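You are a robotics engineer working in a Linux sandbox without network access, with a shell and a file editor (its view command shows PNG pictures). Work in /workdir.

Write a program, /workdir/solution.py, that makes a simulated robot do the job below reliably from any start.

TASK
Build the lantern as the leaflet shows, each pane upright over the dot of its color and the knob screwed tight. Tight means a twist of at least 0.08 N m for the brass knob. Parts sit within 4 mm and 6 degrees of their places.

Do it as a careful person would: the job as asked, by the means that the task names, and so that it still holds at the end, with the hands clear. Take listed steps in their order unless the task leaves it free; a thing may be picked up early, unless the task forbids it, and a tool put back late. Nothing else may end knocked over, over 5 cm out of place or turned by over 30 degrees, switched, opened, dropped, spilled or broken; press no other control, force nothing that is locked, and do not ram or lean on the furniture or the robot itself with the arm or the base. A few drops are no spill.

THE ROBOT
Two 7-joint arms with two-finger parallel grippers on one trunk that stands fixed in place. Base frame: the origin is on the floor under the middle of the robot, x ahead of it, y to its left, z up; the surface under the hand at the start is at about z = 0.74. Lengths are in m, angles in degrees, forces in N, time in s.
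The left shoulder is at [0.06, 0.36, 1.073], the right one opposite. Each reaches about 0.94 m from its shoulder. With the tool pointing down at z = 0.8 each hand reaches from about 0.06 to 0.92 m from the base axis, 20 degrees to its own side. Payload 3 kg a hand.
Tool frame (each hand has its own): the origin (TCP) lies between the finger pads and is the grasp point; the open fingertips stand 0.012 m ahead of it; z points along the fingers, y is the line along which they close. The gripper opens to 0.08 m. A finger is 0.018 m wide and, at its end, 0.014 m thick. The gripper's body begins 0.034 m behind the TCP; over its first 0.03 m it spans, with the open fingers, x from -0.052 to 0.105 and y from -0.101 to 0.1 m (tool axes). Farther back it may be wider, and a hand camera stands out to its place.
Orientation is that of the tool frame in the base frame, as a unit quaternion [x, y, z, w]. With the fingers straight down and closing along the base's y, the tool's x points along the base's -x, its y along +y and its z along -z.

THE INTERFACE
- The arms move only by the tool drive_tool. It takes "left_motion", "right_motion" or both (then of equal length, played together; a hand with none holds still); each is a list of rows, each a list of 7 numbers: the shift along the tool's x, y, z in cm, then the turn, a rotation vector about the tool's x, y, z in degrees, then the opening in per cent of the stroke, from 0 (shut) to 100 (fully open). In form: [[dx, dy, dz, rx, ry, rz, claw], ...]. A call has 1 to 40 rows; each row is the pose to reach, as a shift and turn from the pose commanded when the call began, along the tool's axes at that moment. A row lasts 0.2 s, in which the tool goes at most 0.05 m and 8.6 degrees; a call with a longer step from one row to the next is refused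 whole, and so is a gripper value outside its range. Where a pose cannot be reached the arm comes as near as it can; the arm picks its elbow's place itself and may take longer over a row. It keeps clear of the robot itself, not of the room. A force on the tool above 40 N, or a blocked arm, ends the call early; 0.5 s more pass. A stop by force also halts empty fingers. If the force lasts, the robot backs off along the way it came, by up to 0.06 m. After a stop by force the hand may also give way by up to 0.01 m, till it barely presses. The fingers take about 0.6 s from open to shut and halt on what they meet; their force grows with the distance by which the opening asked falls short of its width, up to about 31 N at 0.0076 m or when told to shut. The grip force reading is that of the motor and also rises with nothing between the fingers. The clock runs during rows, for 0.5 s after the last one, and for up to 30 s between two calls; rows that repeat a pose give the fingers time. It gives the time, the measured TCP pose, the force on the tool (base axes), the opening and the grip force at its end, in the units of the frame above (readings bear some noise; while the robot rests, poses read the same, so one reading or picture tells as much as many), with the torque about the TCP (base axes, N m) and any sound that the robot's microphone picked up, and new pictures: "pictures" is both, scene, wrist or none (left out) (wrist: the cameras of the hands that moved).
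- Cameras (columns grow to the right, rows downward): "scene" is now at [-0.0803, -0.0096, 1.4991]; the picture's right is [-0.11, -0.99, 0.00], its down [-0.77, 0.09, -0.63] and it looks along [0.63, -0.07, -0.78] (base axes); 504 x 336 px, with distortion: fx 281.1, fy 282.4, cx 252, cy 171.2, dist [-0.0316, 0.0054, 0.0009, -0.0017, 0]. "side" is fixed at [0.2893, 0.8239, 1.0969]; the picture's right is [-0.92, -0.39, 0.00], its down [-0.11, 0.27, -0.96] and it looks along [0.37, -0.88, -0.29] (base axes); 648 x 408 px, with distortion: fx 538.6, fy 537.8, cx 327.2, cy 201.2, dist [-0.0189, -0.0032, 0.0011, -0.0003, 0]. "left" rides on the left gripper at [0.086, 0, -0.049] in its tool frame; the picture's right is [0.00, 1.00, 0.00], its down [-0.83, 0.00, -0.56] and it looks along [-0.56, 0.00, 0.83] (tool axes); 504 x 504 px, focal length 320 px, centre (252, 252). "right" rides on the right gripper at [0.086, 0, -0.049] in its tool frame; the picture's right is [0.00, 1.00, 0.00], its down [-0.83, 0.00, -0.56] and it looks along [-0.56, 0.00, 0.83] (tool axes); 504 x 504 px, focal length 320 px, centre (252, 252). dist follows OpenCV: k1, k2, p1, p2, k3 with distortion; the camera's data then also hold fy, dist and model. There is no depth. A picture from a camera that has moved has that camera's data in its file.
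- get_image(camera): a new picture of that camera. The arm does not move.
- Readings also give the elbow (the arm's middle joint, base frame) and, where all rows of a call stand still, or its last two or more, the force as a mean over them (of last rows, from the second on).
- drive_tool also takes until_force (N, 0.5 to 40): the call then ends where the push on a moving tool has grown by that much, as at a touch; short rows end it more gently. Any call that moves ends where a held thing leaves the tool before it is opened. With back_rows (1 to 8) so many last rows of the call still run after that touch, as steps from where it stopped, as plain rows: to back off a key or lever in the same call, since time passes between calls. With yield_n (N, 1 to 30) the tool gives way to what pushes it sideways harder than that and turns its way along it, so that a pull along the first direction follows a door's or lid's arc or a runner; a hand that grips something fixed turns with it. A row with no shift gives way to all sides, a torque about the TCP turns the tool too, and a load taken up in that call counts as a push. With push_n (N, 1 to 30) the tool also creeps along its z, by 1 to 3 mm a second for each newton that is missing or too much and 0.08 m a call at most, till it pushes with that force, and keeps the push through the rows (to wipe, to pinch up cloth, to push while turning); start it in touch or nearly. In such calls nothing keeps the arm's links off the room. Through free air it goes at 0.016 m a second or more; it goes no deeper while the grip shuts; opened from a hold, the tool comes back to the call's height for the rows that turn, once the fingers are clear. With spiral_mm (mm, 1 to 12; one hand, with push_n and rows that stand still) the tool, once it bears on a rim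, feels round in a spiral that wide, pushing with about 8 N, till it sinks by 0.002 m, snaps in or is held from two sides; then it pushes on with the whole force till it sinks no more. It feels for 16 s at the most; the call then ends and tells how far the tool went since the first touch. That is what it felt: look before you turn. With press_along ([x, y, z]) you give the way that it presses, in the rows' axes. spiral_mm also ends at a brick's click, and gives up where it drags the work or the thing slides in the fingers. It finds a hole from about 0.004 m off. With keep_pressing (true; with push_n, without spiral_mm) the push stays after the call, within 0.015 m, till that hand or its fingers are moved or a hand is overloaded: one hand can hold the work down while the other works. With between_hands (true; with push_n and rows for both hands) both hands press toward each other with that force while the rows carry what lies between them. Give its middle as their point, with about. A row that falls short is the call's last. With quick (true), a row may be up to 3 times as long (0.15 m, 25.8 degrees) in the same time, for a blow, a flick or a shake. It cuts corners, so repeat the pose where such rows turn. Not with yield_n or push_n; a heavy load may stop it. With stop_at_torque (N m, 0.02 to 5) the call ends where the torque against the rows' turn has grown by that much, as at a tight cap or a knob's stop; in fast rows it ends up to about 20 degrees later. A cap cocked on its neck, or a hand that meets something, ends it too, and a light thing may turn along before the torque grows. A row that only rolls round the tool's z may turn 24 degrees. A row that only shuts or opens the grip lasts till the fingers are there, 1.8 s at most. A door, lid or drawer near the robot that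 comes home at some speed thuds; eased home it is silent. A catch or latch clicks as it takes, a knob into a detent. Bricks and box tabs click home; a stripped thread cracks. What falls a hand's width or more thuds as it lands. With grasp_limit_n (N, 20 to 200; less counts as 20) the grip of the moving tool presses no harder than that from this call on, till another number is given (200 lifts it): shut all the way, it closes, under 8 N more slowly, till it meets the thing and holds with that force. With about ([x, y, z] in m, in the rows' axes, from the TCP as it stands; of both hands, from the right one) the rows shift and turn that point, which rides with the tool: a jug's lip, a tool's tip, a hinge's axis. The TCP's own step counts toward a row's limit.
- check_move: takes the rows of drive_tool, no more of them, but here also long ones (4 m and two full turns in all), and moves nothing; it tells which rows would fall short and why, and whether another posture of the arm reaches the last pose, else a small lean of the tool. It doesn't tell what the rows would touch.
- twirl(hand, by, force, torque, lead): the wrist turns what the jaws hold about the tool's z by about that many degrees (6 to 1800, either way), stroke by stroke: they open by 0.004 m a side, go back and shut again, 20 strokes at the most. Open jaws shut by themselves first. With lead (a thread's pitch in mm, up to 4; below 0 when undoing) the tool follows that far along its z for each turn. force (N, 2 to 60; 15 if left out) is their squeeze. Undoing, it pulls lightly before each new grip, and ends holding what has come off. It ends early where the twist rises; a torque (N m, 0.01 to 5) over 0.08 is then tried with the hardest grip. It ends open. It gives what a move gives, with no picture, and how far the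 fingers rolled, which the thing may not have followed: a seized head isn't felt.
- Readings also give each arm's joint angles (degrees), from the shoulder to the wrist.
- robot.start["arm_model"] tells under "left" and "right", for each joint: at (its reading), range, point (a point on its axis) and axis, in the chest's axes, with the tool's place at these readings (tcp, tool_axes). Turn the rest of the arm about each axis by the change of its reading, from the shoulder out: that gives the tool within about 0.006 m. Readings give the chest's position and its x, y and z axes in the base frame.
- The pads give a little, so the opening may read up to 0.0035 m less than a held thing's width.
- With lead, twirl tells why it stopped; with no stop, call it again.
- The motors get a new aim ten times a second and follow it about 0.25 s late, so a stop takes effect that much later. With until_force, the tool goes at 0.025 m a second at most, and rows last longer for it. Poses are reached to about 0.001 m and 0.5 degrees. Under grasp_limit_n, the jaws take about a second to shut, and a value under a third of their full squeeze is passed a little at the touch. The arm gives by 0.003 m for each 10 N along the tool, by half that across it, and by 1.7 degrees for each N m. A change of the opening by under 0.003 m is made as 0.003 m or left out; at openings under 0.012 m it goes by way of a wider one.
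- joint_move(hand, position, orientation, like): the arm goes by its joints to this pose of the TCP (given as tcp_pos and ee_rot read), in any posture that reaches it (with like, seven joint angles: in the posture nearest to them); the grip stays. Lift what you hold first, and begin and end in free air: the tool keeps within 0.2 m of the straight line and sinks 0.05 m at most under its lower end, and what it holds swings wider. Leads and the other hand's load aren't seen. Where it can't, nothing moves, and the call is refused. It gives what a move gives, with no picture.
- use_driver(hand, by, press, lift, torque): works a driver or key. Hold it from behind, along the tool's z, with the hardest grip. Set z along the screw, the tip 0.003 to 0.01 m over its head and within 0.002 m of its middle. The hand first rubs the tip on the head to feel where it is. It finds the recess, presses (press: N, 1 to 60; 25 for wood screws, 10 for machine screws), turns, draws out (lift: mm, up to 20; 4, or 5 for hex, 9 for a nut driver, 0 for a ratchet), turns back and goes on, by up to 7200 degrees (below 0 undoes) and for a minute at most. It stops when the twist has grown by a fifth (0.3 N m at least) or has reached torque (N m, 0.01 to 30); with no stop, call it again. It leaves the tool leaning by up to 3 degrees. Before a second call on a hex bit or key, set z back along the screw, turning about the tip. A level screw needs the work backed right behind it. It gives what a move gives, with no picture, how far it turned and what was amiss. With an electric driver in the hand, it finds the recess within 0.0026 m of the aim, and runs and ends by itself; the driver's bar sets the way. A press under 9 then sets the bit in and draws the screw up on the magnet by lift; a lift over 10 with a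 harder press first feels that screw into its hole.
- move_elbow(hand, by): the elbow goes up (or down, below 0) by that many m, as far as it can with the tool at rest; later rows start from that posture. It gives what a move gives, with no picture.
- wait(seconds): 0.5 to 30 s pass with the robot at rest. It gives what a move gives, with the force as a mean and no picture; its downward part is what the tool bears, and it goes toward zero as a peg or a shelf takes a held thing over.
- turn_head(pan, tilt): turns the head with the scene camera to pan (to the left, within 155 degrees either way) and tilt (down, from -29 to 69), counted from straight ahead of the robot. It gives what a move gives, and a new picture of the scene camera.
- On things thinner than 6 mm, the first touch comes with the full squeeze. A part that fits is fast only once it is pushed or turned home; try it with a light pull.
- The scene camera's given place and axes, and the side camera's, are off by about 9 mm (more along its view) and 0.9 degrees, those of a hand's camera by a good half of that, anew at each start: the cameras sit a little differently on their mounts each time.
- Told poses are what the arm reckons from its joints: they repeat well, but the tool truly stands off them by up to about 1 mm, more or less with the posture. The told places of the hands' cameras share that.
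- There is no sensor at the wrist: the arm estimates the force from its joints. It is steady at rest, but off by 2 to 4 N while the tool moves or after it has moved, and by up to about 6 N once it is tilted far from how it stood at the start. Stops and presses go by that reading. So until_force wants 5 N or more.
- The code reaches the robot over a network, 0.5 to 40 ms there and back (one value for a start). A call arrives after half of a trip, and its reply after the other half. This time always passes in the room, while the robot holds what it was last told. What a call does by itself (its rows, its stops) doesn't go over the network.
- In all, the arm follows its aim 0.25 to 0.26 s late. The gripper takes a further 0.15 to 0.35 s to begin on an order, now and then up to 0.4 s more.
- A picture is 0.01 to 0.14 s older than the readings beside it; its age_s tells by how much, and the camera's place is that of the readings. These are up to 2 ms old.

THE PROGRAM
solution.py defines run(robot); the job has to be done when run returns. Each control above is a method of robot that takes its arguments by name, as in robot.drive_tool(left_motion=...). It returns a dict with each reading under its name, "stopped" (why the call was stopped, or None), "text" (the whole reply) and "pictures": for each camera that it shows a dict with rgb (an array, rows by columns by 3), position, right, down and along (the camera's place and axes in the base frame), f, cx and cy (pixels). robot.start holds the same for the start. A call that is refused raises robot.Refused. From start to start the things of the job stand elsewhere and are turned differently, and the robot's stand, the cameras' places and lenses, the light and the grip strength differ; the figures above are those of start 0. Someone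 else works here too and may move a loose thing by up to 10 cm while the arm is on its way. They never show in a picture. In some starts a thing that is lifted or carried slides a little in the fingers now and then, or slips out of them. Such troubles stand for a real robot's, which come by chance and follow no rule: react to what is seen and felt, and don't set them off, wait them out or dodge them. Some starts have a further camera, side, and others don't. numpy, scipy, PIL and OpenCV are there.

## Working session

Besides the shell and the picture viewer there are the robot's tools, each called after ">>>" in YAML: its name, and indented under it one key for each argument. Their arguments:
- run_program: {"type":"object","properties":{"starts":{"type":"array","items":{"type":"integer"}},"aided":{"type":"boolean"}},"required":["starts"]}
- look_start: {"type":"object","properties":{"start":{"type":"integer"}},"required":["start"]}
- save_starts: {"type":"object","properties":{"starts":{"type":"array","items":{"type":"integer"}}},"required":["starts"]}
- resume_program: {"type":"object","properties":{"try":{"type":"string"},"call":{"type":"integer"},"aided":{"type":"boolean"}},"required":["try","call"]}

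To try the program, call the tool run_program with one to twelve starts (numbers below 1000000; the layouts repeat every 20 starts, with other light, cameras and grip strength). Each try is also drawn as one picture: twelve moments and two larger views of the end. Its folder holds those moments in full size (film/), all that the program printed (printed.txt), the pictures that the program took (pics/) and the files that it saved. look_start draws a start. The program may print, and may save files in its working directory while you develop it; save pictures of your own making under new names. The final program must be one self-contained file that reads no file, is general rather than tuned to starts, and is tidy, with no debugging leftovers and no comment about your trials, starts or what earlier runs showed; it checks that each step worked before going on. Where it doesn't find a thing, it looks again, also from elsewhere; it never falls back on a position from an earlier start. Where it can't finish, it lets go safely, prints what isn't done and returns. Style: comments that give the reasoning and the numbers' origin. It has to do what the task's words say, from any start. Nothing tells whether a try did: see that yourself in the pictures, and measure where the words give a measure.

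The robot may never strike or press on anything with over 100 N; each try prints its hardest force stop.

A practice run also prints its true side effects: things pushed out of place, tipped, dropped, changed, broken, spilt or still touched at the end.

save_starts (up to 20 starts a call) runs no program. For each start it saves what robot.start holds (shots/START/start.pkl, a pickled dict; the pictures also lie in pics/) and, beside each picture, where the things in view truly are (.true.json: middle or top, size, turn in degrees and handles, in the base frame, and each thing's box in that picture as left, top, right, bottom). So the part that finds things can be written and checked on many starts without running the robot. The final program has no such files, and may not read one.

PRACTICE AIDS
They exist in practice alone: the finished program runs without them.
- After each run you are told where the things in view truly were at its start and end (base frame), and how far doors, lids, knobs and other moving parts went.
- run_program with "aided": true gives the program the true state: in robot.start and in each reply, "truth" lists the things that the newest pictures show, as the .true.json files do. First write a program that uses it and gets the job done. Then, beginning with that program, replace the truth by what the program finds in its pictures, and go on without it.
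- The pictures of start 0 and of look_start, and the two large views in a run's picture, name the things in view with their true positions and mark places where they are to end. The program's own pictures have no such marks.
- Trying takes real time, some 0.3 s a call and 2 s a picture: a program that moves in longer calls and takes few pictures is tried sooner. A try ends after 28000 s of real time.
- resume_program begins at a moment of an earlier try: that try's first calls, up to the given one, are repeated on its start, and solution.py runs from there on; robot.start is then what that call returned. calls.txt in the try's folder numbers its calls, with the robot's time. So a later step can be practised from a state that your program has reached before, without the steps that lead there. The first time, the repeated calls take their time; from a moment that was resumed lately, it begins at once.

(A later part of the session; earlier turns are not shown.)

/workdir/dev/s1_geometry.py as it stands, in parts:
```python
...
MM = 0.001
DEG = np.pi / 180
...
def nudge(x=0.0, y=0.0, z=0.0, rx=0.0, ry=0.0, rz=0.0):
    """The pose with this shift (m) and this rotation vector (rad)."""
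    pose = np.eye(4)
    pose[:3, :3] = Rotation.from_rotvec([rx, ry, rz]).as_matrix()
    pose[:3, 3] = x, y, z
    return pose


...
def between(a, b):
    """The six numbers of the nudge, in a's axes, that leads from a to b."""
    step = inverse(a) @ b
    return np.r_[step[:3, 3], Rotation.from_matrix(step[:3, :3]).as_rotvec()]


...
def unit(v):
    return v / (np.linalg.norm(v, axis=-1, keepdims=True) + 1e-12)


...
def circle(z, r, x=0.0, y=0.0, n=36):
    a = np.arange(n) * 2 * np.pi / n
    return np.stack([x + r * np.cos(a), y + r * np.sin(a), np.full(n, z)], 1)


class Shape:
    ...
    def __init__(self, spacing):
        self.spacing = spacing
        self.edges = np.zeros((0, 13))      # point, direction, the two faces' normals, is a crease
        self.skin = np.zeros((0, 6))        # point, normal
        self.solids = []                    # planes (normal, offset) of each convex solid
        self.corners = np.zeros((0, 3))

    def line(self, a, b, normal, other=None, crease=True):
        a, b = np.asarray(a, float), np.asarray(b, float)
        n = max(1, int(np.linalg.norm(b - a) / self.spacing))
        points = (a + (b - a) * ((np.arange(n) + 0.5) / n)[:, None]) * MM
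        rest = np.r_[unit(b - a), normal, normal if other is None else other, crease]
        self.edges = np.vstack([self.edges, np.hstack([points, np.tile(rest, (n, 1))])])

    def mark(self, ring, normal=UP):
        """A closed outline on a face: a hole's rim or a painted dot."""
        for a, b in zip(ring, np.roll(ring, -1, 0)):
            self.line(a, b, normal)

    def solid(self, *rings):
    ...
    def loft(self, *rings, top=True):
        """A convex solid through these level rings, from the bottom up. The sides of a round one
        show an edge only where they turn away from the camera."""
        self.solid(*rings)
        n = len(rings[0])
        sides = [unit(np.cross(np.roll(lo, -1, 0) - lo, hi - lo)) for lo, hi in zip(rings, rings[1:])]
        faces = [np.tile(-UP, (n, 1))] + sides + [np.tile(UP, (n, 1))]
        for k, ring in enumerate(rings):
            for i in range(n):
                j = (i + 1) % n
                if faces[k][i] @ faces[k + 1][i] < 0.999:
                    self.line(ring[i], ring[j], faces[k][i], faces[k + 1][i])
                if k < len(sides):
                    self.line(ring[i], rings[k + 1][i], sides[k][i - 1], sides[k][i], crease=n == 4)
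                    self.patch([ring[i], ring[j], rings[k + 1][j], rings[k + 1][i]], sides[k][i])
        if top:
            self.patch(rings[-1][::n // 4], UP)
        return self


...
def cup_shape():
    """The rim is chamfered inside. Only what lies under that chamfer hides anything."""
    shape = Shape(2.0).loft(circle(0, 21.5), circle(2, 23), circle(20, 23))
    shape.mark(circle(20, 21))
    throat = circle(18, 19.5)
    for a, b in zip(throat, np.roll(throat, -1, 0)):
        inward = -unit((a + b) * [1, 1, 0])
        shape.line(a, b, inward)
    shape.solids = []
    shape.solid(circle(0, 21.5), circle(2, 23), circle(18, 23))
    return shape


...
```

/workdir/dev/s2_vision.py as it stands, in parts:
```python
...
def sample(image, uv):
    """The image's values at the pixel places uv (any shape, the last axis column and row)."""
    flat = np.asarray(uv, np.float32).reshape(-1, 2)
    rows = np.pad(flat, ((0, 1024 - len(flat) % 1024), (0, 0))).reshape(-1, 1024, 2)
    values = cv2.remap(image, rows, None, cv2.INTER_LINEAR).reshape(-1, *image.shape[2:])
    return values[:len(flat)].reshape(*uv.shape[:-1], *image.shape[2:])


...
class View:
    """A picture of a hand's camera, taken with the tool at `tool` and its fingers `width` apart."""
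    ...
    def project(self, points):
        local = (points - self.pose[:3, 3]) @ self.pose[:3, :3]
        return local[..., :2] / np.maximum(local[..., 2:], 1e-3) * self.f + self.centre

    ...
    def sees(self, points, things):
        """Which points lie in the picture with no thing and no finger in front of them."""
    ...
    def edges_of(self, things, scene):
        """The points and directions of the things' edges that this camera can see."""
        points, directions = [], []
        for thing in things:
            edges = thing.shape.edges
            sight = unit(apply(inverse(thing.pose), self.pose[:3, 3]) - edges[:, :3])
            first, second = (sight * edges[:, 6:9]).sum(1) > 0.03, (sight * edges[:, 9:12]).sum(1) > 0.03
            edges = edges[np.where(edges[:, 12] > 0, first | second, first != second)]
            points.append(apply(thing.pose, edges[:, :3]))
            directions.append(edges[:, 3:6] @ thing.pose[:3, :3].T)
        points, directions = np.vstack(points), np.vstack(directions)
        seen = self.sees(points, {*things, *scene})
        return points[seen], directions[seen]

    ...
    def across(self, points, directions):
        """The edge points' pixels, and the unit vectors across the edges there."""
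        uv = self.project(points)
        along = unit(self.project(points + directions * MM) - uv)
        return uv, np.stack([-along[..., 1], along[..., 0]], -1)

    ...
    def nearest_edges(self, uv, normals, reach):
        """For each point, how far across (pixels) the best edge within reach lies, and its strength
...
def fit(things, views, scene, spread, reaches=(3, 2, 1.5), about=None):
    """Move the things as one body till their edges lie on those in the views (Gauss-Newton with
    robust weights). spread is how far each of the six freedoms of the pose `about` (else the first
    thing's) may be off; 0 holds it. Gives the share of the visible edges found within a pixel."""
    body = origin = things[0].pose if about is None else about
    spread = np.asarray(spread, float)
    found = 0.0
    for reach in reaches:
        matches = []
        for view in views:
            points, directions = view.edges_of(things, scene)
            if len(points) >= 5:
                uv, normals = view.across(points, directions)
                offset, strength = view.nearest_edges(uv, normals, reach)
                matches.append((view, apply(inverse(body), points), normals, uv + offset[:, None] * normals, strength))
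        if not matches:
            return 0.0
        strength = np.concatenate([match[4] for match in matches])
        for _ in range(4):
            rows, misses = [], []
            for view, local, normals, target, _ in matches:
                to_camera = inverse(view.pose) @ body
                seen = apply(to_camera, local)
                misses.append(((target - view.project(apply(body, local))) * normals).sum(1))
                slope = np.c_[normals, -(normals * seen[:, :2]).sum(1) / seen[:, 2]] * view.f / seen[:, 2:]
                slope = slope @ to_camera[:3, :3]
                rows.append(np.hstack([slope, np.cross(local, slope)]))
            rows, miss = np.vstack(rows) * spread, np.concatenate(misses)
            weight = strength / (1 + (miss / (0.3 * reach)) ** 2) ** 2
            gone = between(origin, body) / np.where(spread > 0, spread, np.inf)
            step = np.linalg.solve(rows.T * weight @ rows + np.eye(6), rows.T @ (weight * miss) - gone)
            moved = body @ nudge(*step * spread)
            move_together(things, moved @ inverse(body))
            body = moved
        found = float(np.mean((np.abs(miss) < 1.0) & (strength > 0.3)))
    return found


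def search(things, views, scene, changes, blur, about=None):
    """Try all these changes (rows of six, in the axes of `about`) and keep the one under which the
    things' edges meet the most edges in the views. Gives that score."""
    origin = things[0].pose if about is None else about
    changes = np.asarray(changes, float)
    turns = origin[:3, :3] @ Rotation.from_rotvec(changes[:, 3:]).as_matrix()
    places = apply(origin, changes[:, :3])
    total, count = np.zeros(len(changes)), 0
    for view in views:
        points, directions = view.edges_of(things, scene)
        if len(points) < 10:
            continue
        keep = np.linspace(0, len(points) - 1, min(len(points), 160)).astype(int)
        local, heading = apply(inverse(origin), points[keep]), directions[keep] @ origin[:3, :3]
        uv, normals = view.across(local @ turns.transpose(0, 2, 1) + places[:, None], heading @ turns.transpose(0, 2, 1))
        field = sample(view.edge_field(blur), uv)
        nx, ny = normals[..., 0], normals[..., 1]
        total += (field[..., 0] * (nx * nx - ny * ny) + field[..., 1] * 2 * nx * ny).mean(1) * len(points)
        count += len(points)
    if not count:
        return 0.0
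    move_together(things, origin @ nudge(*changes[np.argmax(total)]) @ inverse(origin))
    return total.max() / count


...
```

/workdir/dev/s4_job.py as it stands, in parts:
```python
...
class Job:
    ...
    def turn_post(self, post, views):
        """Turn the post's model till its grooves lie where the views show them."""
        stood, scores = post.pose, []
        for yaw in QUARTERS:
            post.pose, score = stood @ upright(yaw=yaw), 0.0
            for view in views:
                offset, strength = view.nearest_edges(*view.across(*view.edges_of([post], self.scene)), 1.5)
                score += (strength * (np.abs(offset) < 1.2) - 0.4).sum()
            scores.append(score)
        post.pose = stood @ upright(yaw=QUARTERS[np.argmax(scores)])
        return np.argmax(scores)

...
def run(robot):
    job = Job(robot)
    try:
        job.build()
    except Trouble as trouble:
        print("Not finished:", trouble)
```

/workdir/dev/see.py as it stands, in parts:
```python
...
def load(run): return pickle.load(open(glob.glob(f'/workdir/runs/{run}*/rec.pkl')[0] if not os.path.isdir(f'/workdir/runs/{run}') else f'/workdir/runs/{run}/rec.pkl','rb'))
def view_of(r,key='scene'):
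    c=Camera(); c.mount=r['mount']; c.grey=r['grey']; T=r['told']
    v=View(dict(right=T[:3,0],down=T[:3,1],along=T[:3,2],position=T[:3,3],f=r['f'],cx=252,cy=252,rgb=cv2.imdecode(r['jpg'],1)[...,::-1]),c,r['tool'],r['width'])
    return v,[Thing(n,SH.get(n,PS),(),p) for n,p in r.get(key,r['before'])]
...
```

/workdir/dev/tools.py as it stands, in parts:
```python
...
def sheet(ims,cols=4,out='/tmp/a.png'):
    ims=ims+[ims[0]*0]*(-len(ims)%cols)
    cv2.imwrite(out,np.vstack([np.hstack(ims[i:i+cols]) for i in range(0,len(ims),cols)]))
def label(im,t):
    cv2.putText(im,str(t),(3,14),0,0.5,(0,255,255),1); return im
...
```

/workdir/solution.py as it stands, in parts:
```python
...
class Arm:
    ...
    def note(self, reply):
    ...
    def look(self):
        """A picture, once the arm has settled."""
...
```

```bash
cd /workdir && grep -v "fit \|track\|locate" runs/011_start0/log.txt | cut -c1-190 | sed -n '4,200p' | grep -v "goal.*\[.* 4[0-9]\.\|goal.*\[.* 5[0-9]\." | cut -c8- | head -110
```

```text
#11   left MOVE  err [-1.6 2.5 1.5][0.11 0.01 0.21] F [-2.4, -0.3, -1.6] w 0.0801 
#13   right feel  err [0.5 -0.4 0.1][-0.00 -0.00 -0.09] F [-0.5, -1.2, 0.9] w 0.062 
#13   fingers 0 0.0464 31.1
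#13  took True [-0.6 0.7 0.5][0.09 0.07 0.11]
#14    hold 0.654054054054054 [0.7 -1.3 0.3][-0.50 -0.14 -0.00] w 0.0464
#15    hold 0.9027027027027027 [0.5 0.7 -0.5][0.75 -0.18 -0.00] w 0.0464
#15    goal off nominal [-0.0 -0.0 0.0][0.00 0.00 -0.00] part off goal [1.1 0.4 20.4][0.27 -0.17 -0.17]
#16    hold 0.9081081081081082 [-0.1 0.1 0.3][-0.07 0.06 0.00] w 0.0464
#16    goal off nominal [0.0 0.0 0.0][0.00 0.00 -0.00] part off goal [-0.3 -0.3 9.3][-0.21 -0.14 -0.17]
#16   right feel  err [0.4 -0.1 -1.7][0.07 -0.09 0.00] F [-1.5, -1.6, 5.3] w 0.0464 cup z 24.5
#17  PUT cup [0.8 0.1 -0.2][0.12 0.12 0.00]
#17 TAKE tea light right roll 3 [0.493 0.026 0.740]
#20  took False 
#20 TAKE tea light left roll -0 [0.437 -0.014 0.740]
#22   left feel  err [-0.2 -0.4 0.6][-0.26 0.10 0.08] F [-2.8, 0.6, -1.0] w 0.0539 
#22   fingers 0 0.0372 30.8
#22  took True [0.0 0.7 0.5][0.57 0.08 0.16]
#23    hold 0.6712328767123288 [0.1 0.0 0.4][-0.67 0.09 -0.00] w 0.0372
#24    hold 0.7101449275362319 [0.1 0.2 -0.2][-0.10 0.06 -0.00] w 0.0372
#24    goal off nominal [0.6 -0.3 0.0][0.00 0.00 0.00] part off goal [-0.3 0.1 32.3][-0.29 -0.42 0.22]
#25    hold 0.7101449275362319 [0.0 -0.0 0.1][0.01 0.02 0.00] w 0.0372
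#25    goal off nominal [0.5 -0.3 0.0][0.00 0.00 -0.00] part off goal [0.6 -0.4 20.3][-0.12 0.16 0.24]
#25   left feel  err [0.1 -0.3 0.1][-0.02 0.16 0.00] F [-3.4, 1.6, 0.5] w 0.0372 tea light z 30.2
#25   left feel stopped in row 6 (left hand): touch err [0.4 0.2 -11.2][0.02 -0.16 -0.00] F [-3.1, -0.9, 0.1] w 0.0372 tea light z 22.4
#26  PUT tea light [0.4 0.3 1.4][-0.22 0.04 0.22]
#28    turn_post 1
#28    turn_post 2
#28    turn_post 1
#28    turn_post 2
#28 TAKE post left roll 116 [0.650 0.374 0.746]
#29    turn_post 0
#30    turn_post 0
#30   left feel  err [-0.1 -0.2 -0.0][0.41 0.01 -0.00] F [-3.2, -0.5, -1.4] w 0.0341 
#30   fingers 0 0.018 31.4
#30  took True [-0.0 -1.1 0.4][-0.44 0.20 0.14]
#31    hold 0.8976109215017065 [0.1 0.0 1.0][0.45 0.16 -0.11] w 0.018
#32    hold 0.9050847457627119 [-0.2 0.4 0.0][0.01 0.07 0.15] w 0.018
#32    goal off nominal [0.0 0.0 0.0][0.00 0.00 0.00] part off goal [1.1 0.0 30.3][-0.20 0.02 0.34]
#33    hold 0.9084745762711864 [-0.1 -0.1 0.2][-0.06 0.02 0.00] w 0.018
#33    goal off nominal [-0.0 0.0 0.0][0.00 0.00 -0.00] part off goal [-0.6 -0.1 19.2][-0.15 0.01 -0.17]
#33   left feel  err [0.0 0.1 -0.2][0.25 -0.06 -0.11] F [-3.0, -0.4, -0.1] w 0.018 post z 16.4
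#33   left feel stopped in row 8 (left hand): touch err [-0.5 -0.2 -9.9][-0.08 -0.14 0.11] F [-1.2, 0.1, 0.8] w 0.018 post z 8.3
#34  PUT post [-0.2 -0.4 0.7][-0.08 0.48 -0.20]
#34 TAKE post left roll 125 [0.619 0.277 0.746]
#35    turn_post 0
#36    turn_post 0
#36   left feel  err [0.0 -0.0 -0.3][-0.00 -0.00 0.00] F [-1.5, -0.4, 0.9] w 0.0341 
#36   fingers 0 0.018 30.9
#36  took True [-0.1 -0.0 0.4][0.00 0.10 -0.00]
#37    hold 0.9145569620253164 [-1.7 0.0 0.8][0.07 0.67 0.07] w 0.018
#38    hold 0.9272151898734177 [0.1 0.1 0.2][-0.01 -0.00 0.10] w 0.018
#38    goal off nominal [0.0 0.0 0.0][0.00 0.00 -0.00] part off goal [-1.0 1.1 30.8][0.17 0.15 -0.09]
#39    hold 0.9335443037974683 [-0.1 -0.3 -0.1][-0.01 -0.00 0.07] w 0.018
#39    goal off nominal [0.0 0.0 0.0][0.00 0.00 0.00] part off goal [-0.3 -0.2 19.3][0.16 0.15 -0.03]
#39   left feel  err [-0.1 0.1 0.5][-0.16 -0.04 -0.10] F [-2.3, -1.1, 0.6] w 0.018 post z 15.8
#39   left feel stopped in row 8 (left hand): touch err [-0.4 1.1 -10.5][0.00 0.00 -0.00] F [-2.2, 1.2, 0.1] w 0.018 post z 8.3
#40  PUT post [0.3 -0.8 0.6][0.03 -0.03 0.31]
#40 TAKE post left roll -50 [0.603 0.230 0.746]
#41    turn_post 0
#42    turn_post 0
#42   left feel  err [0.6 -0.2 0.2][-0.47 0.16 -0.00] F [-1.4, -1.2, -1.3] w 0.0341 
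#42   fingers 0 0.018 30.7
#42  took True [0.7 0.1 0.2][0.01 -0.28 0.04]
#43    hold 0.9725274725274725 [0.7 -1.1 0.6][0.17 0.05 0.01] w 0.018
#44    hold 0.9782608695652174 [-0.3 -0.1 0.5][0.07 0.08 0.07] w 0.018
#44    goal off nominal [0.0 0.0 0.0][0.00 0.00 0.00] part off goal [-0.1 1.2 31.4][0.49 -0.10 0.03]
#45    hold 0.9836065573770492 [0.1 -0.3 0.0][-0.10 0.10 -0.11] w 0.018
#45    goal off nominal [0.0 0.0 0.0][0.00 0.00 0.00] part off goal [0.2 -0.5 19.9][0.09 0.20 0.04]
#45   left feel  err [0.4 -0.5 0.1][-0.14 0.08 0.11] F [-0.8, 0.6, -0.7] w 0.018 post z 16.8
#45   left feel stopped in row 8 (left hand): touch err [0.6 -0.5 -11.3][-0.44 -0.23 -0.00] F [-0.9, 0.6, -0.2] w 0.018 post z 9.1
#46  PUT post [0.5 -1.2 1.1][-0.03 -0.01 0.25]
#46 TAKE post left roll -60 [0.637 0.327 0.746]
#47    turn_post 0
#48    turn_post 0
#48   left feel  err [0.3 -0.0 0.1][-0.00 0.00 0.00] F [-3.3, -0.6, 0.0] w 0.0341 
#48   fingers 0 0.018 30.7
#48  took True [0.6 0.5 0.4][-0.00 -0.07 -0.03]
#49    hold 0.9191919191919192 [-0.3 -0.5 1.1][0.18 -0.13 0.10] w 0.018
#50    hold 0.9191919191919192 [0.2 0.0 0.4][0.21 0.03 -0.07] w 0.018
#50    goal off nominal [-0.0 0.0 0.0][0.00 0.00 0.00] part off goal [0.4 -0.2 31.7][-0.04 0.10 -0.17]
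#51    hold 0.9191919191919192 [0.0 -0.2 -0.1][0.01 0.01 0.07] w 0.018
#51    goal off nominal [0.0 0.0 0.0][0.00 0.00 -0.00] part off goal [0.4 0.1 18.4][-0.03 0.10 -0.09]
#51   left feel  err [0.5 0.3 -0.1][-0.08 0.31 0.00] F [-2.9, 1.3, -1.2] w 0.018 post z 15.5
#51   left feel stopped in row 5 (left hand): touch err [0.4 0.2 -10.9][-0.15 0.13 -0.00] F [-1.4, -2.0, 0.3] w 0.018 post z 9.4
#52  PUT post [0.1 -2.1 1.9][0.08 -0.05 0.18]
#52 TAKE green pane right roll 3 [0.660 -0.209 0.745]
#54   right feel  err [-0.2 -0.1 -0.3][0.00 -0.00 0.00] F [-2.0, 0.4, 0.6] w 0.0185 
#54   fingers 0 0.0022 30.8
#54  took True [0.1 0.4 -0.3][0.02 -0.10 -0.22]
#55    hold 0.9121951219512195 [-2.5 -1.0 0.6][-0.00 0.57 0.17] w 0.0022
#55    goal off nominal [1.3 0.2 0.0][0.00 0.00 1.24] part off goal [-5.9 -0.8 144.7][-0.00 0.73 -0.36]
#56    hold 0.8980582524271845 [-1.3 -0.0 0.5][-0.09 0.28 -0.15] w 0.0022
#56    goal off nominal [1.2 0.2 0.0][0.00 0.00 1.15] part off goal [-0.0 -0.1 123.9][-0.11 -0.07 0.00]
#57    hold 0.9095238095238095 [-1.0 0.2 0.1][0.00 0.24 0.12] w 0.0022
#57    goal off nominal [1.3 0.2 0.0][0.00 0.00 1.10] part off goal [-0.5 0.0 112.0][-0.49 0.35 0.17]
#57   right feel stopped in row 10 (right hand): touch err [-0.5 -0.8 -8.4][0.28 -0.43 -0.00] F [-1.6, -1.6, 0.3] w 0.0022 green pane z 133.4
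#58    hold 0.8543689320388349 [0.4 -0.2 -0.2][0.04 -0.25 -0.12] w 0.0022
#58    goal off nominal [1.2 0.2 -0.0][0.00 0.00 1.19] part off goal [-1.2 -0.7 142.9][-0.11 -0.23 -1.32]
#59    hold 0.8767123287671232 [-0.1 0.6 0.4][-0.07 -0.20 0.17] w 0.0022
#59    goal off nominal [1.2 0.2 0.0][0.00 0.00 1.20] part off goal [-0.6 0.7 123.7][0.25 -0.04 0.15]
#60    hold 0.8714285714285714 [-0.3 -0.4 0.1][0.03 0.08 -0.04] w 0.0022
#60    goal off nominal [1.1 0.2 0.0][0.00 0.00 1.18] part off goal [0.2 0.2 112.3][0.71 -0.24 0.23]
#60   right feel stopped in row 9 (right hand): touch err [-0.6 -0.5 -8.0][0.28 -0.43 -0.01] F [-2.0, -1.8, -0.5] w 0.0022 green pane z 133.3
#61    hold 0.883495145631068 [0.5 -0.2 -0.2][-0.03 -0.22 0.18] w 0.0022
#61    goal off nominal [1.0 0.2 0.0][0.00 0.00 1.18] part off goal [-0.9 -0.6 143.4][-0.08 0.16 -1.14]
#62    hold 0.8932038834951457 [-0.3 0.2 0.1][0.05 0.13 -0.31] w 0.0022
#62    goal off nominal [1.0 0.2 0.0][0.00 0.00 1.19] part off goal [-0.3 -0.0 124.8][0.30 -0.05 -0.58]
#63    hold 0.8640776699029126 [-0.1 -0.2 0.2][0.04 0.06 0.18] w 0.0022
#63    goal off nominal [1.1 0.3 0.0][0.00 0.00 1.24] part off goal [-0.2 0.6 112.2][0.78 -0.27 0.12]
#64    hold 0.8932038834951457 [-0.1 0.1 -0.1][-0.09 -0.03 -0.07] w 0.0022
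```

```bash
cd /workdir && tail -22 runs/011_start2/log.txt | cut -c1-250; grep "PUT\|feel\|SOUND" runs/011_start2/log.txt | cut -c1-200 | head
```

```text
 253.4 #40    track base True colour 0.74 [-0.2 0.3 0.1][0.00 0.00 0.03]
 253.4 #40    goal off nominal [0.0 0.0 0.0][0.00 0.00 0.00] part off goal [-0.2 -0.0 19.1][-0.04 -0.11 0.06]
 256.4 #40   left feel  err [0.4 -0.3 0.2][0.11 0.04 0.11] F [2.6, 3.1, 2.6] w 0.018 post z 15.9
 258.6 #40   left feel stopped in row 8 (left hand): touch err [-0.0 0.2 -9.9][-0.07 -0.15 -0.00] F [0.4, 2.4, 0.5] w 0.018 post z 7.8
 262.2 #41     fit base 5 0.86 [-0.5 0.2 0.2][0.00 0.00 -0.10]
 262.2 #41    track base True colour 0.78 [0.6 -0.8 -0.2][0.00 0.00 -0.10]
 262.2 #41     fit post 1 0.98 [-0.3 -0.5 0.9][0.33 0.23 0.01]
 262.2 #41  PUT post [-0.3 -0.7 0.7][0.39 0.08 -0.04]
 262.2 #41 TAKE post left roll 46 [0.520 0.341 0.746]
 272.1 #42     fit post block 3 0.88 [0.1 -0.6 0.0][0.00 0.00 -0.11]
 272.1 #42    track post block True colour 0.93 [1.6 -0.6 -1.2][0.00 0.00 -0.11]
 272.1 #42     fit post 1 0.83 [-0.2 -0.1 0.0][0.05 0.19 -0.53]
 272.1 #42    turn_post 0
 274.4 #43     fit post block 3 0.88 [0.1 -0.3 0.8][0.00 0.00 0.08]
 274.4 #43    track post block True colour 0.93 [0.1 -0.3 0.8][0.00 0.00 0.08]
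 274.4 #43     fit post 1 0.92 [-0.0 -0.1 -0.0][-0.04 0.03 0.43]
 274.4 #43    turn_post 0
 277.5 #43   left feel  err [0.1 0.1 -0.0][-0.00 -0.00 0.00] F [2.3, 1.1, 1.0] w 0.0338 
 279.0 #43   fingers 0 0.018 40.1
 279.0 #43  took True [-0.6 0.1 -0.5][-0.08 0.21 0.08]
 283.4 #43   left MOVE stopped in row 11 (left hand): the held thing left the tool err [4.2 5.9 0.7][0.03 0.12 -1.35] F [1.0, 2.4, 0.3] w 0.0 post z 158.3
 283.4 #43   SOUND ['heard: thud']
  94.0 #13   left feel  err [0.1 0.2 -0.0][-0.00 0.00 -0.00] F [2.3, 1.0, 1.9] w 0.0619 
 112.0 #18   left feel stopped in row 5 (left hand): touch err [0.2 0.3 -1.7][0.00 0.00 0.00] F [1.2, 4.4, 2.5] w 0.0464 cup z 24.3
 115.8 #19  PUT cup [-0.8 -0.0 0.1][-0.07 0.15 0.01]
 137.6 #21   right feel  err [-0.2 0.0 0.2][-0.09 -0.02 -0.00] F [-2.2, -1.1, 0.4] w 0.054 
 154.5 #25   right feel  err [-0.3 -0.2 -0.0][0.00 0.00 0.00] F [-0.9, -0.6, 0.3] w 0.0367 tea light z 31.1
 156.3 #25   right feel stopped in row 6 (right hand): touch err [-0.5 -0.0 -13.6][0.15 0.17 -0.00] F [-0.3, -1.8, -0.7] w 0.0371 tea light z 24.7
 160.1 #26  PUT tea light [-0.6 -0.5 3.0][-0.23 0.04 0.06]
 194.9 #30   right feel  err [0.8 0.5 0.0][-0.00 0.00 0.00] F [-1.0, -1.2, -0.3] w 0.0338 
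 214.6 #33   right feel  err [0.3 -0.0 -0.2][0.00 -0.00 -0.15] F [-0.4, -0.8, 0.0] w 0.018 post z 16.5
 216.7 #33   right feel stopped in row 8 (right hand): touch err [-0.0 1.2 -10.1][0.12 -0.28 0.00] F [-0.9, -1.2, -1.0] w 0.018 post z 8.6
```

```bash
cd /workdir && python - <<'E'
__name__='x'; exec(open('/workdir/dev/see.py').read())
import subprocess
def crop(run,i,x0,y0,w,ov=True,size=500):
    v,sc=view_of(load(run)[i]); k=size/w
    o=cv2.resize(np.clip(v.rgb[y0:y0+w,x0:x0+w,::-1]*1.5,0,255).astype(np.uint8),(size,size),interpolation=cv2.INTER_CUBIC)
    if ov:
        for u in (v.project(v.edges_of(sc,sc)[0])-[x0,y0]+.5)*k-.5: cv2.circle(o,(int(round(u[0])),int(round(u[1]))),1,(0,255,0),-1)
    return label(o,run[-6:]+' %d'%i)
sheet([crop('011_start0',17,180,200,150),crop('011_start2',19,180,200,150),crop('011_start2',26,180,180,150),crop('011_start0',57,110,60,300),crop('011_start0',57,210,90,90),crop('011_start0',57,210,90,90,False)],3)
E
```

```text
(no output)
```

View /tmp/a.png

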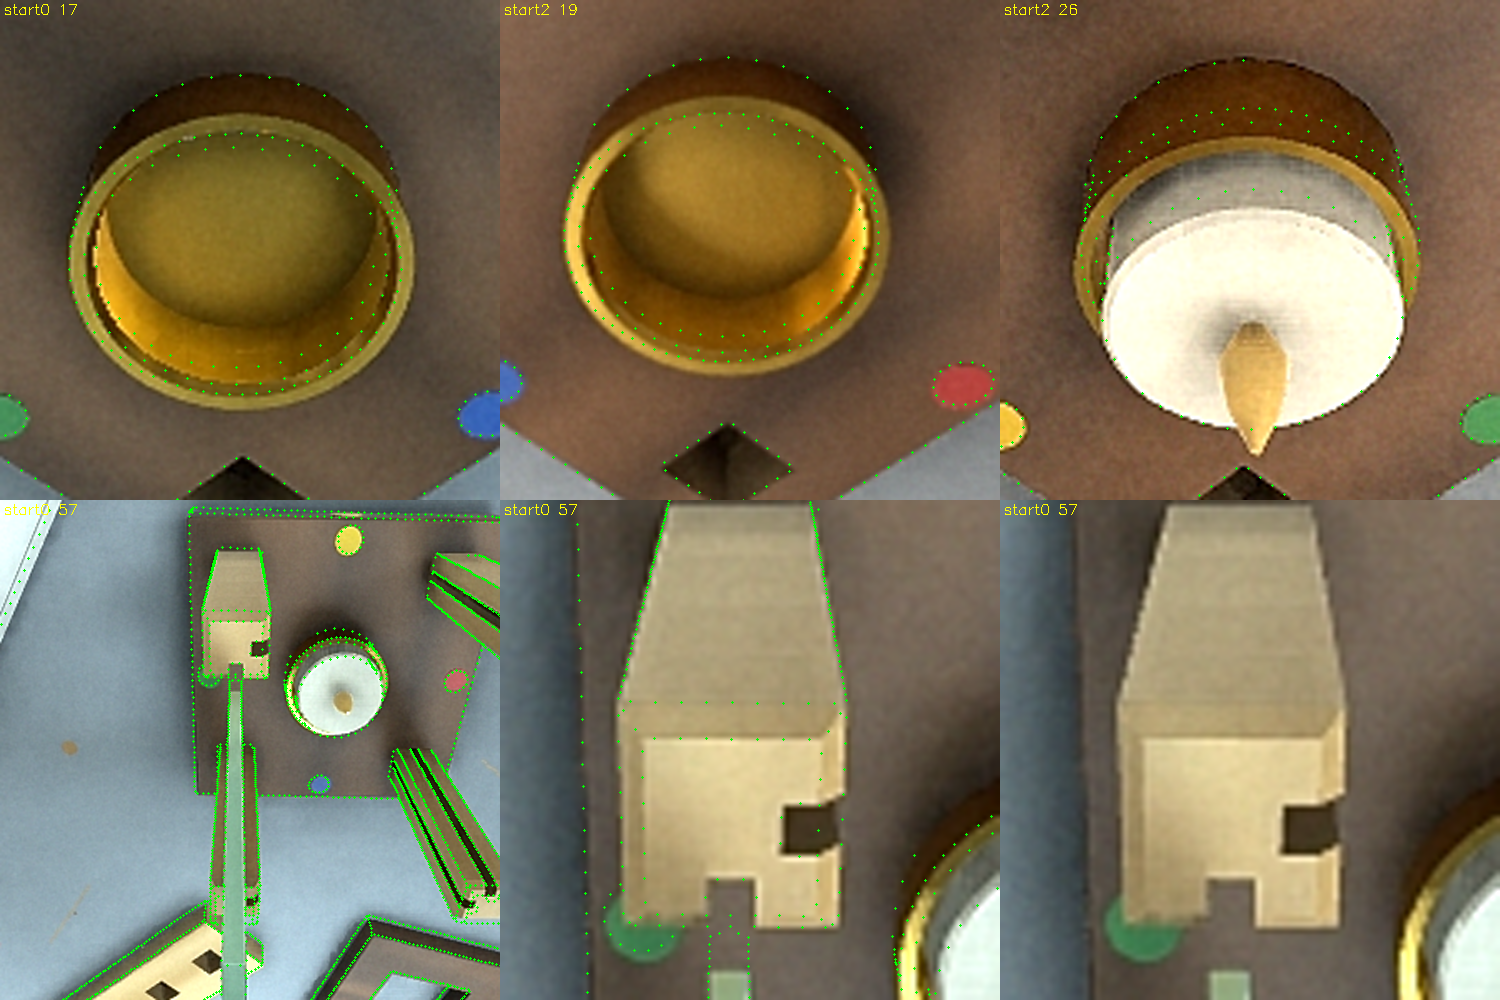

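```bash
cd /workdir && cat > /tmp/g.py <<'E'
__name__='x'; exec(open('/workdir/dev/see.py').read())
def mk(gamma):
    def slopes(self):
        if "slopes" not in self.cache:
            image = cv2.GaussianBlur((self.rgb + 10)**gamma, (0, 0), 0.5)
            norm = cv2.GaussianBlur(self.rgb + 10, (0, 0), 4)**(0.5-gamma)*(.5/gamma)
            gx, gy = cv2.Scharr(image, -1, 1, 0)*norm, cv2.Scharr(image, -1, 0, 1)*norm
            grain = max(np.median(np.linalg.norm(gx, axis=2)), 1.5)
            self.cache["slopes"] = gx / grain, gy / grain
        return self.cache["slopes"]
    return slopes
for run in ('011_start0','011_start2'):
  rec=load(run)
  for h in('left','right'):
    for gamma in (.5,1,1.5,2.2):
        View.slopes=mk(gamma); B=[];R=[]
        for i,r in enumerate(rec):
            if r['h']!=h or i<12 or r['held'] not in('post','cup','tea light'): continue
            v,sc=view_of(r); base=sc[0]
            fit([base],[v],sc,[.002,.002,.002,.01,.01,.01]); p,d=v.edges_of([base],sc); uv,n=v.across(p,d); off,st=v.nearest_edges(uv,n,1.5)
            L=np.log(v.rgb.sum(2)+30); c=sample(L,uv+2.5*n)-sample(L,uv-2.5*n); ok=(st>.6)&(np.abs(off)<1)&(np.abs(c)>.4)
            B.append((off*np.sign(c))[ok]); R.append(off[ok])
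        if B: print(run,h,gamma,'bias to bright %.3f rms %.3f'%(np.concatenate(B).mean(),np.concatenate(R).std()))
E
python /tmp/g.py
```

```text
011_start0 left 0.5 bias to bright -0.050 rms 0.356
011_start0 left 1 bias to bright -0.048 rms 0.352
011_start0 left 1.5 bias to bright -0.043 rms 0.352
011_start0 left 2.2 bias to bright -0.045 rms 0.357
011_start0 right 0.5 bias to bright -0.134 rms 0.456
011_start0 right 1 bias to bright -0.135 rms 0.460
011_start0 right 1.5 bias to bright -0.127 rms 0.465
011_start0 right 2.2 bias to bright -0.114 rms 0.464
011_start2 left 0.5 bias to bright -0.149 rms 0.351
011_start2 left 1 bias to bright -0.123 rms 0.335
011_start2 left 1.5 bias to bright -0.100 rms 0.328
011_start2 left 2.2 bias to bright -0.071 rms 0.320
011_start2 right 0.5 bias to bright -0.044 rms 0.429
011_start2 right 1 bias to bright -0.048 rms 0.429
011_start2 right 1.5 bias to bright -0.059 rms 0.414
011_start2 right 2.2 bias to bright -0.058 rms 0.406
```

```bash
cd /workdir && cat >> dev/see.py <<'E'
def crop(run,i,x0,y0,w,key='scene',size=500,gain=1.3,h=None):
    v,sc=view_of(load(run)[i],key or 'scene'); k=size/w
    o=cv2.resize(np.clip(v.rgb[y0:y0+w,x0:x0+w,::-1]*gain,0,255).astype(np.uint8),(size,size),interpolation=cv2.INTER_CUBIC)
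    if key:
        for u in (v.project(v.edges_of(sc,sc)[0])-[x0,y0]+.5)*k-.5: cv2.circle(o,(int(round(u[0])),int(round(u[1]))),1,(0,0,255),-1)
    return label(o,run[-7:]+' %d %s'%(i,key))
E
python - <<'E'
__name__='x'; exec(open('/workdir/dev/see.py').read())
r='011_start0'
sheet([crop(r,55,200,130,110,'before'),crop(r,55,200,130,110),crop(r,57,200,250,110),crop(r,55,180,354,150,'before'),crop(r,55,180,354,150),crop(r,55,180,354,150,None)],3)
E
```

```text
(no output)
```

View /tmp/a.png

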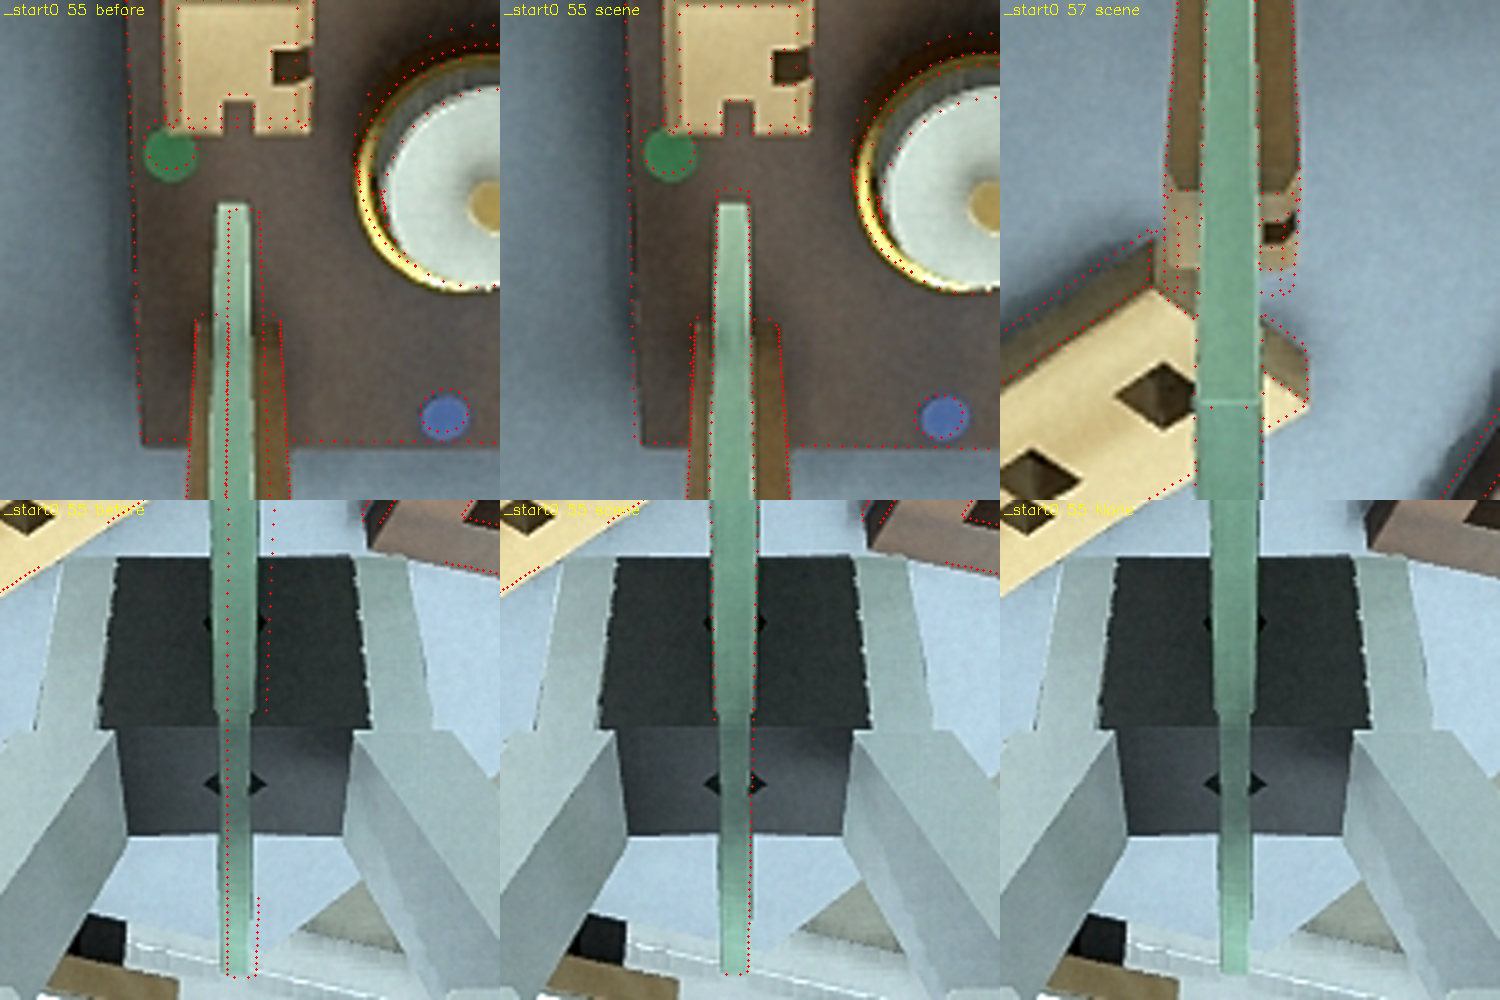

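```bash
cd /workdir && python - <<'E'
g=open('dev/s1_geometry.py').read()
g=g.replace("np.zeros((0, 13))      # point, direction, the two faces' normals, is a crease","np.zeros((0, 14))      # point, direction, the two faces' normals, is a crease, weight")
g=g.replace('''    def line(self, a, b, normal, other=None, crease=True):
        a, b = np.asarray(a, float), np.asarray(b, float)
        n = max(1, int(np.linalg.norm(b - a) / self.spacing))
''','''    def line(self, a, b, normal, other=None, crease=True, arc=False):
        """The points of a straight edge share their error, so a long edge must not outvote the
        short ones at its ends: each weighs about the same. An arc is a small piece of a ring."""
        a, b = np.asarray(a, float), np.asarray(b, float)
        n = max(1 if arc else 3, int(np.linalg.norm(b - a) / self.spacing))
''')
g=g.replace("normal if other is None else other, crease]","normal if other is None else other, crease, (1.0 if arc else 3.0 * n ** 0.33) / n]")
g=g.replace("            self.line(a, b, normal)\n","            self.line(a, b, normal, arc=len(ring) > 4)\n")
g=g.replace("self.line(ring[i], ring[j], faces[k][i], faces[k + 1][i])","self.line(ring[i], ring[j], faces[k][i], faces[k + 1][i], arc=n > 4)")
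g=g.replace("""        inward = -unit((a + b) * [1, 1, 0])
        shape.line(a, b, inward)""","""        shape.line(a, b, -unit((a + b) * [1, 1, 0]), arc=True)""")
open('dev/s1_geometry.py','w').write(g)
s=open('dev/s2_vision.py').read()
s=s.replace('''The points and directions of the things' edges that this camera can see."""
        points, directions = [], []''','''The points, directions and weights of the things' edges that this camera can see."""
        points, directions, weights = [], [], []''')
s=s.replace('''        points, directions = np.vstack(points), np.vstack(directions)
        seen = self.sees(points, {*things, *scene})
        return points[seen], directions[seen]''','''            weights.append(edges[:, 13])
        points, directions, weights = np.vstack(points), np.vstack(directions), np.concatenate(weights)
        seen = self.sees(points, {*things, *scene})
        return points[seen], directions[seen], weights[seen]''')
s=s.replace('''            points, directions = view.edges_of(things, scene)
            if len(points) >= 5:''','''            points, directions, weights = view.edges_of(things, scene)
            if len(points) >= 5:''')
s=s.replace("uv + offset[:, None] * normals, strength))","uv + offset[:, None] * normals, strength, weights))")
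s=s.replace("        strength = np.concatenate([match[4] for match in matches])\n","        strength, weights = (np.concatenate([match[k] for match in matches]) for k in (4, 5))\n")
s=s.replace("for view, local, normals, target, _ in matches:","for view, local, normals, target, _, _ in matches:")
s=s.replace("weight = strength / (1 + (miss","weight = weights * strength / (1 + (miss")
s=s.replace("found = float(np.mean((np.abs(miss) < 1.0) & (strength > 0.3)))","found = float(np.average((np.abs(miss) < 1.0) & (strength > 0.3), weights=weights))")
s=s.replace('''        points, directions = view.edges_of(things, scene)
        if len(points) < 10:
            continue
        keep = np.linspace(0, len(points) - 1, min(len(points), 160)).astype(int)''','''        points, directions, weights = view.edges_of(things, scene)
        if len(points) < 10:
            continue
        keep = np.searchsorted(np.cumsum(weights), (np.arange(160) + 0.5) / 160 * weights.sum())''')
s=s.replace(".mean(1) * len(points)\n        count += len(points)",".mean(1) * weights.sum()\n        count += weights.sum()")
open('dev/s2_vision.py','w').write(s)
j=open('dev/s4_job.py').read()
j=j.replace('''                offset, strength = view.nearest_edges(*view.across(*view.edges_of([post], self.scene)), 1.5)
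                score += (strength * (np.abs(offset) < 1.2) - 0.4).sum()''','''                points, directions, weights = view.edges_of([post], self.scene)
                offset, strength = view.nearest_edges(*view.across(points, directions), 1.5)
                score += weights @ (strength * (np.abs(offset) < 1.2) - 0.4)''')
open('dev/s4_job.py','w').write(j)
E
grep -n "get_image" runs/011_start0/calls.txt | sed -n 17p; cat dev/s[0-3]_*.py > solution.py; cat >> solution.py <<'E'

def run(robot):
    np.set_printoptions(suppress=True,precision=1,linewidth=200)
    arm=Arm(robot,'right'); arm.claw=0.0; C=C0=arm.pose; out=[]
    def go(T):
        nonlocal C
        r=robot.drive_tool(right_motion=[[*(between(C,T)*np.repeat([100,1/DEG],3)).tolist(),0]]*4); C=T; arm.note(r); return r
    for i,j in ((0,0),(1,0),(-1,0),(0,1),(0,-1),(1,1),(-1,-1),(1,-1),(-1,1)):
        r=go(nudge(i*MM,j*MM,-1*MM)@C0); F0=np.array(r['right_contact_force']); l=''
        for z in range(2,11):
            r=go(nudge(i*MM,j*MM,-z*MM)@C0); F=np.array(r['right_contact_force'])-F0
            l+=' %d:%.1f/%.1f'%(z,(arm.pose-C0)[2,3]*1000,F[2])
            if F[2]>4.5 and z>3: break
        out.append('%d %d %s %s F %s'%(i,j,(arm.pose-C0)[:2,3]*1000,l,F))
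        go(nudge(i*MM,j*MM,0)@C0)
    print('\n'.join(out)); arm.look()
E
```

```text
82:82 115.8 s get_image
```

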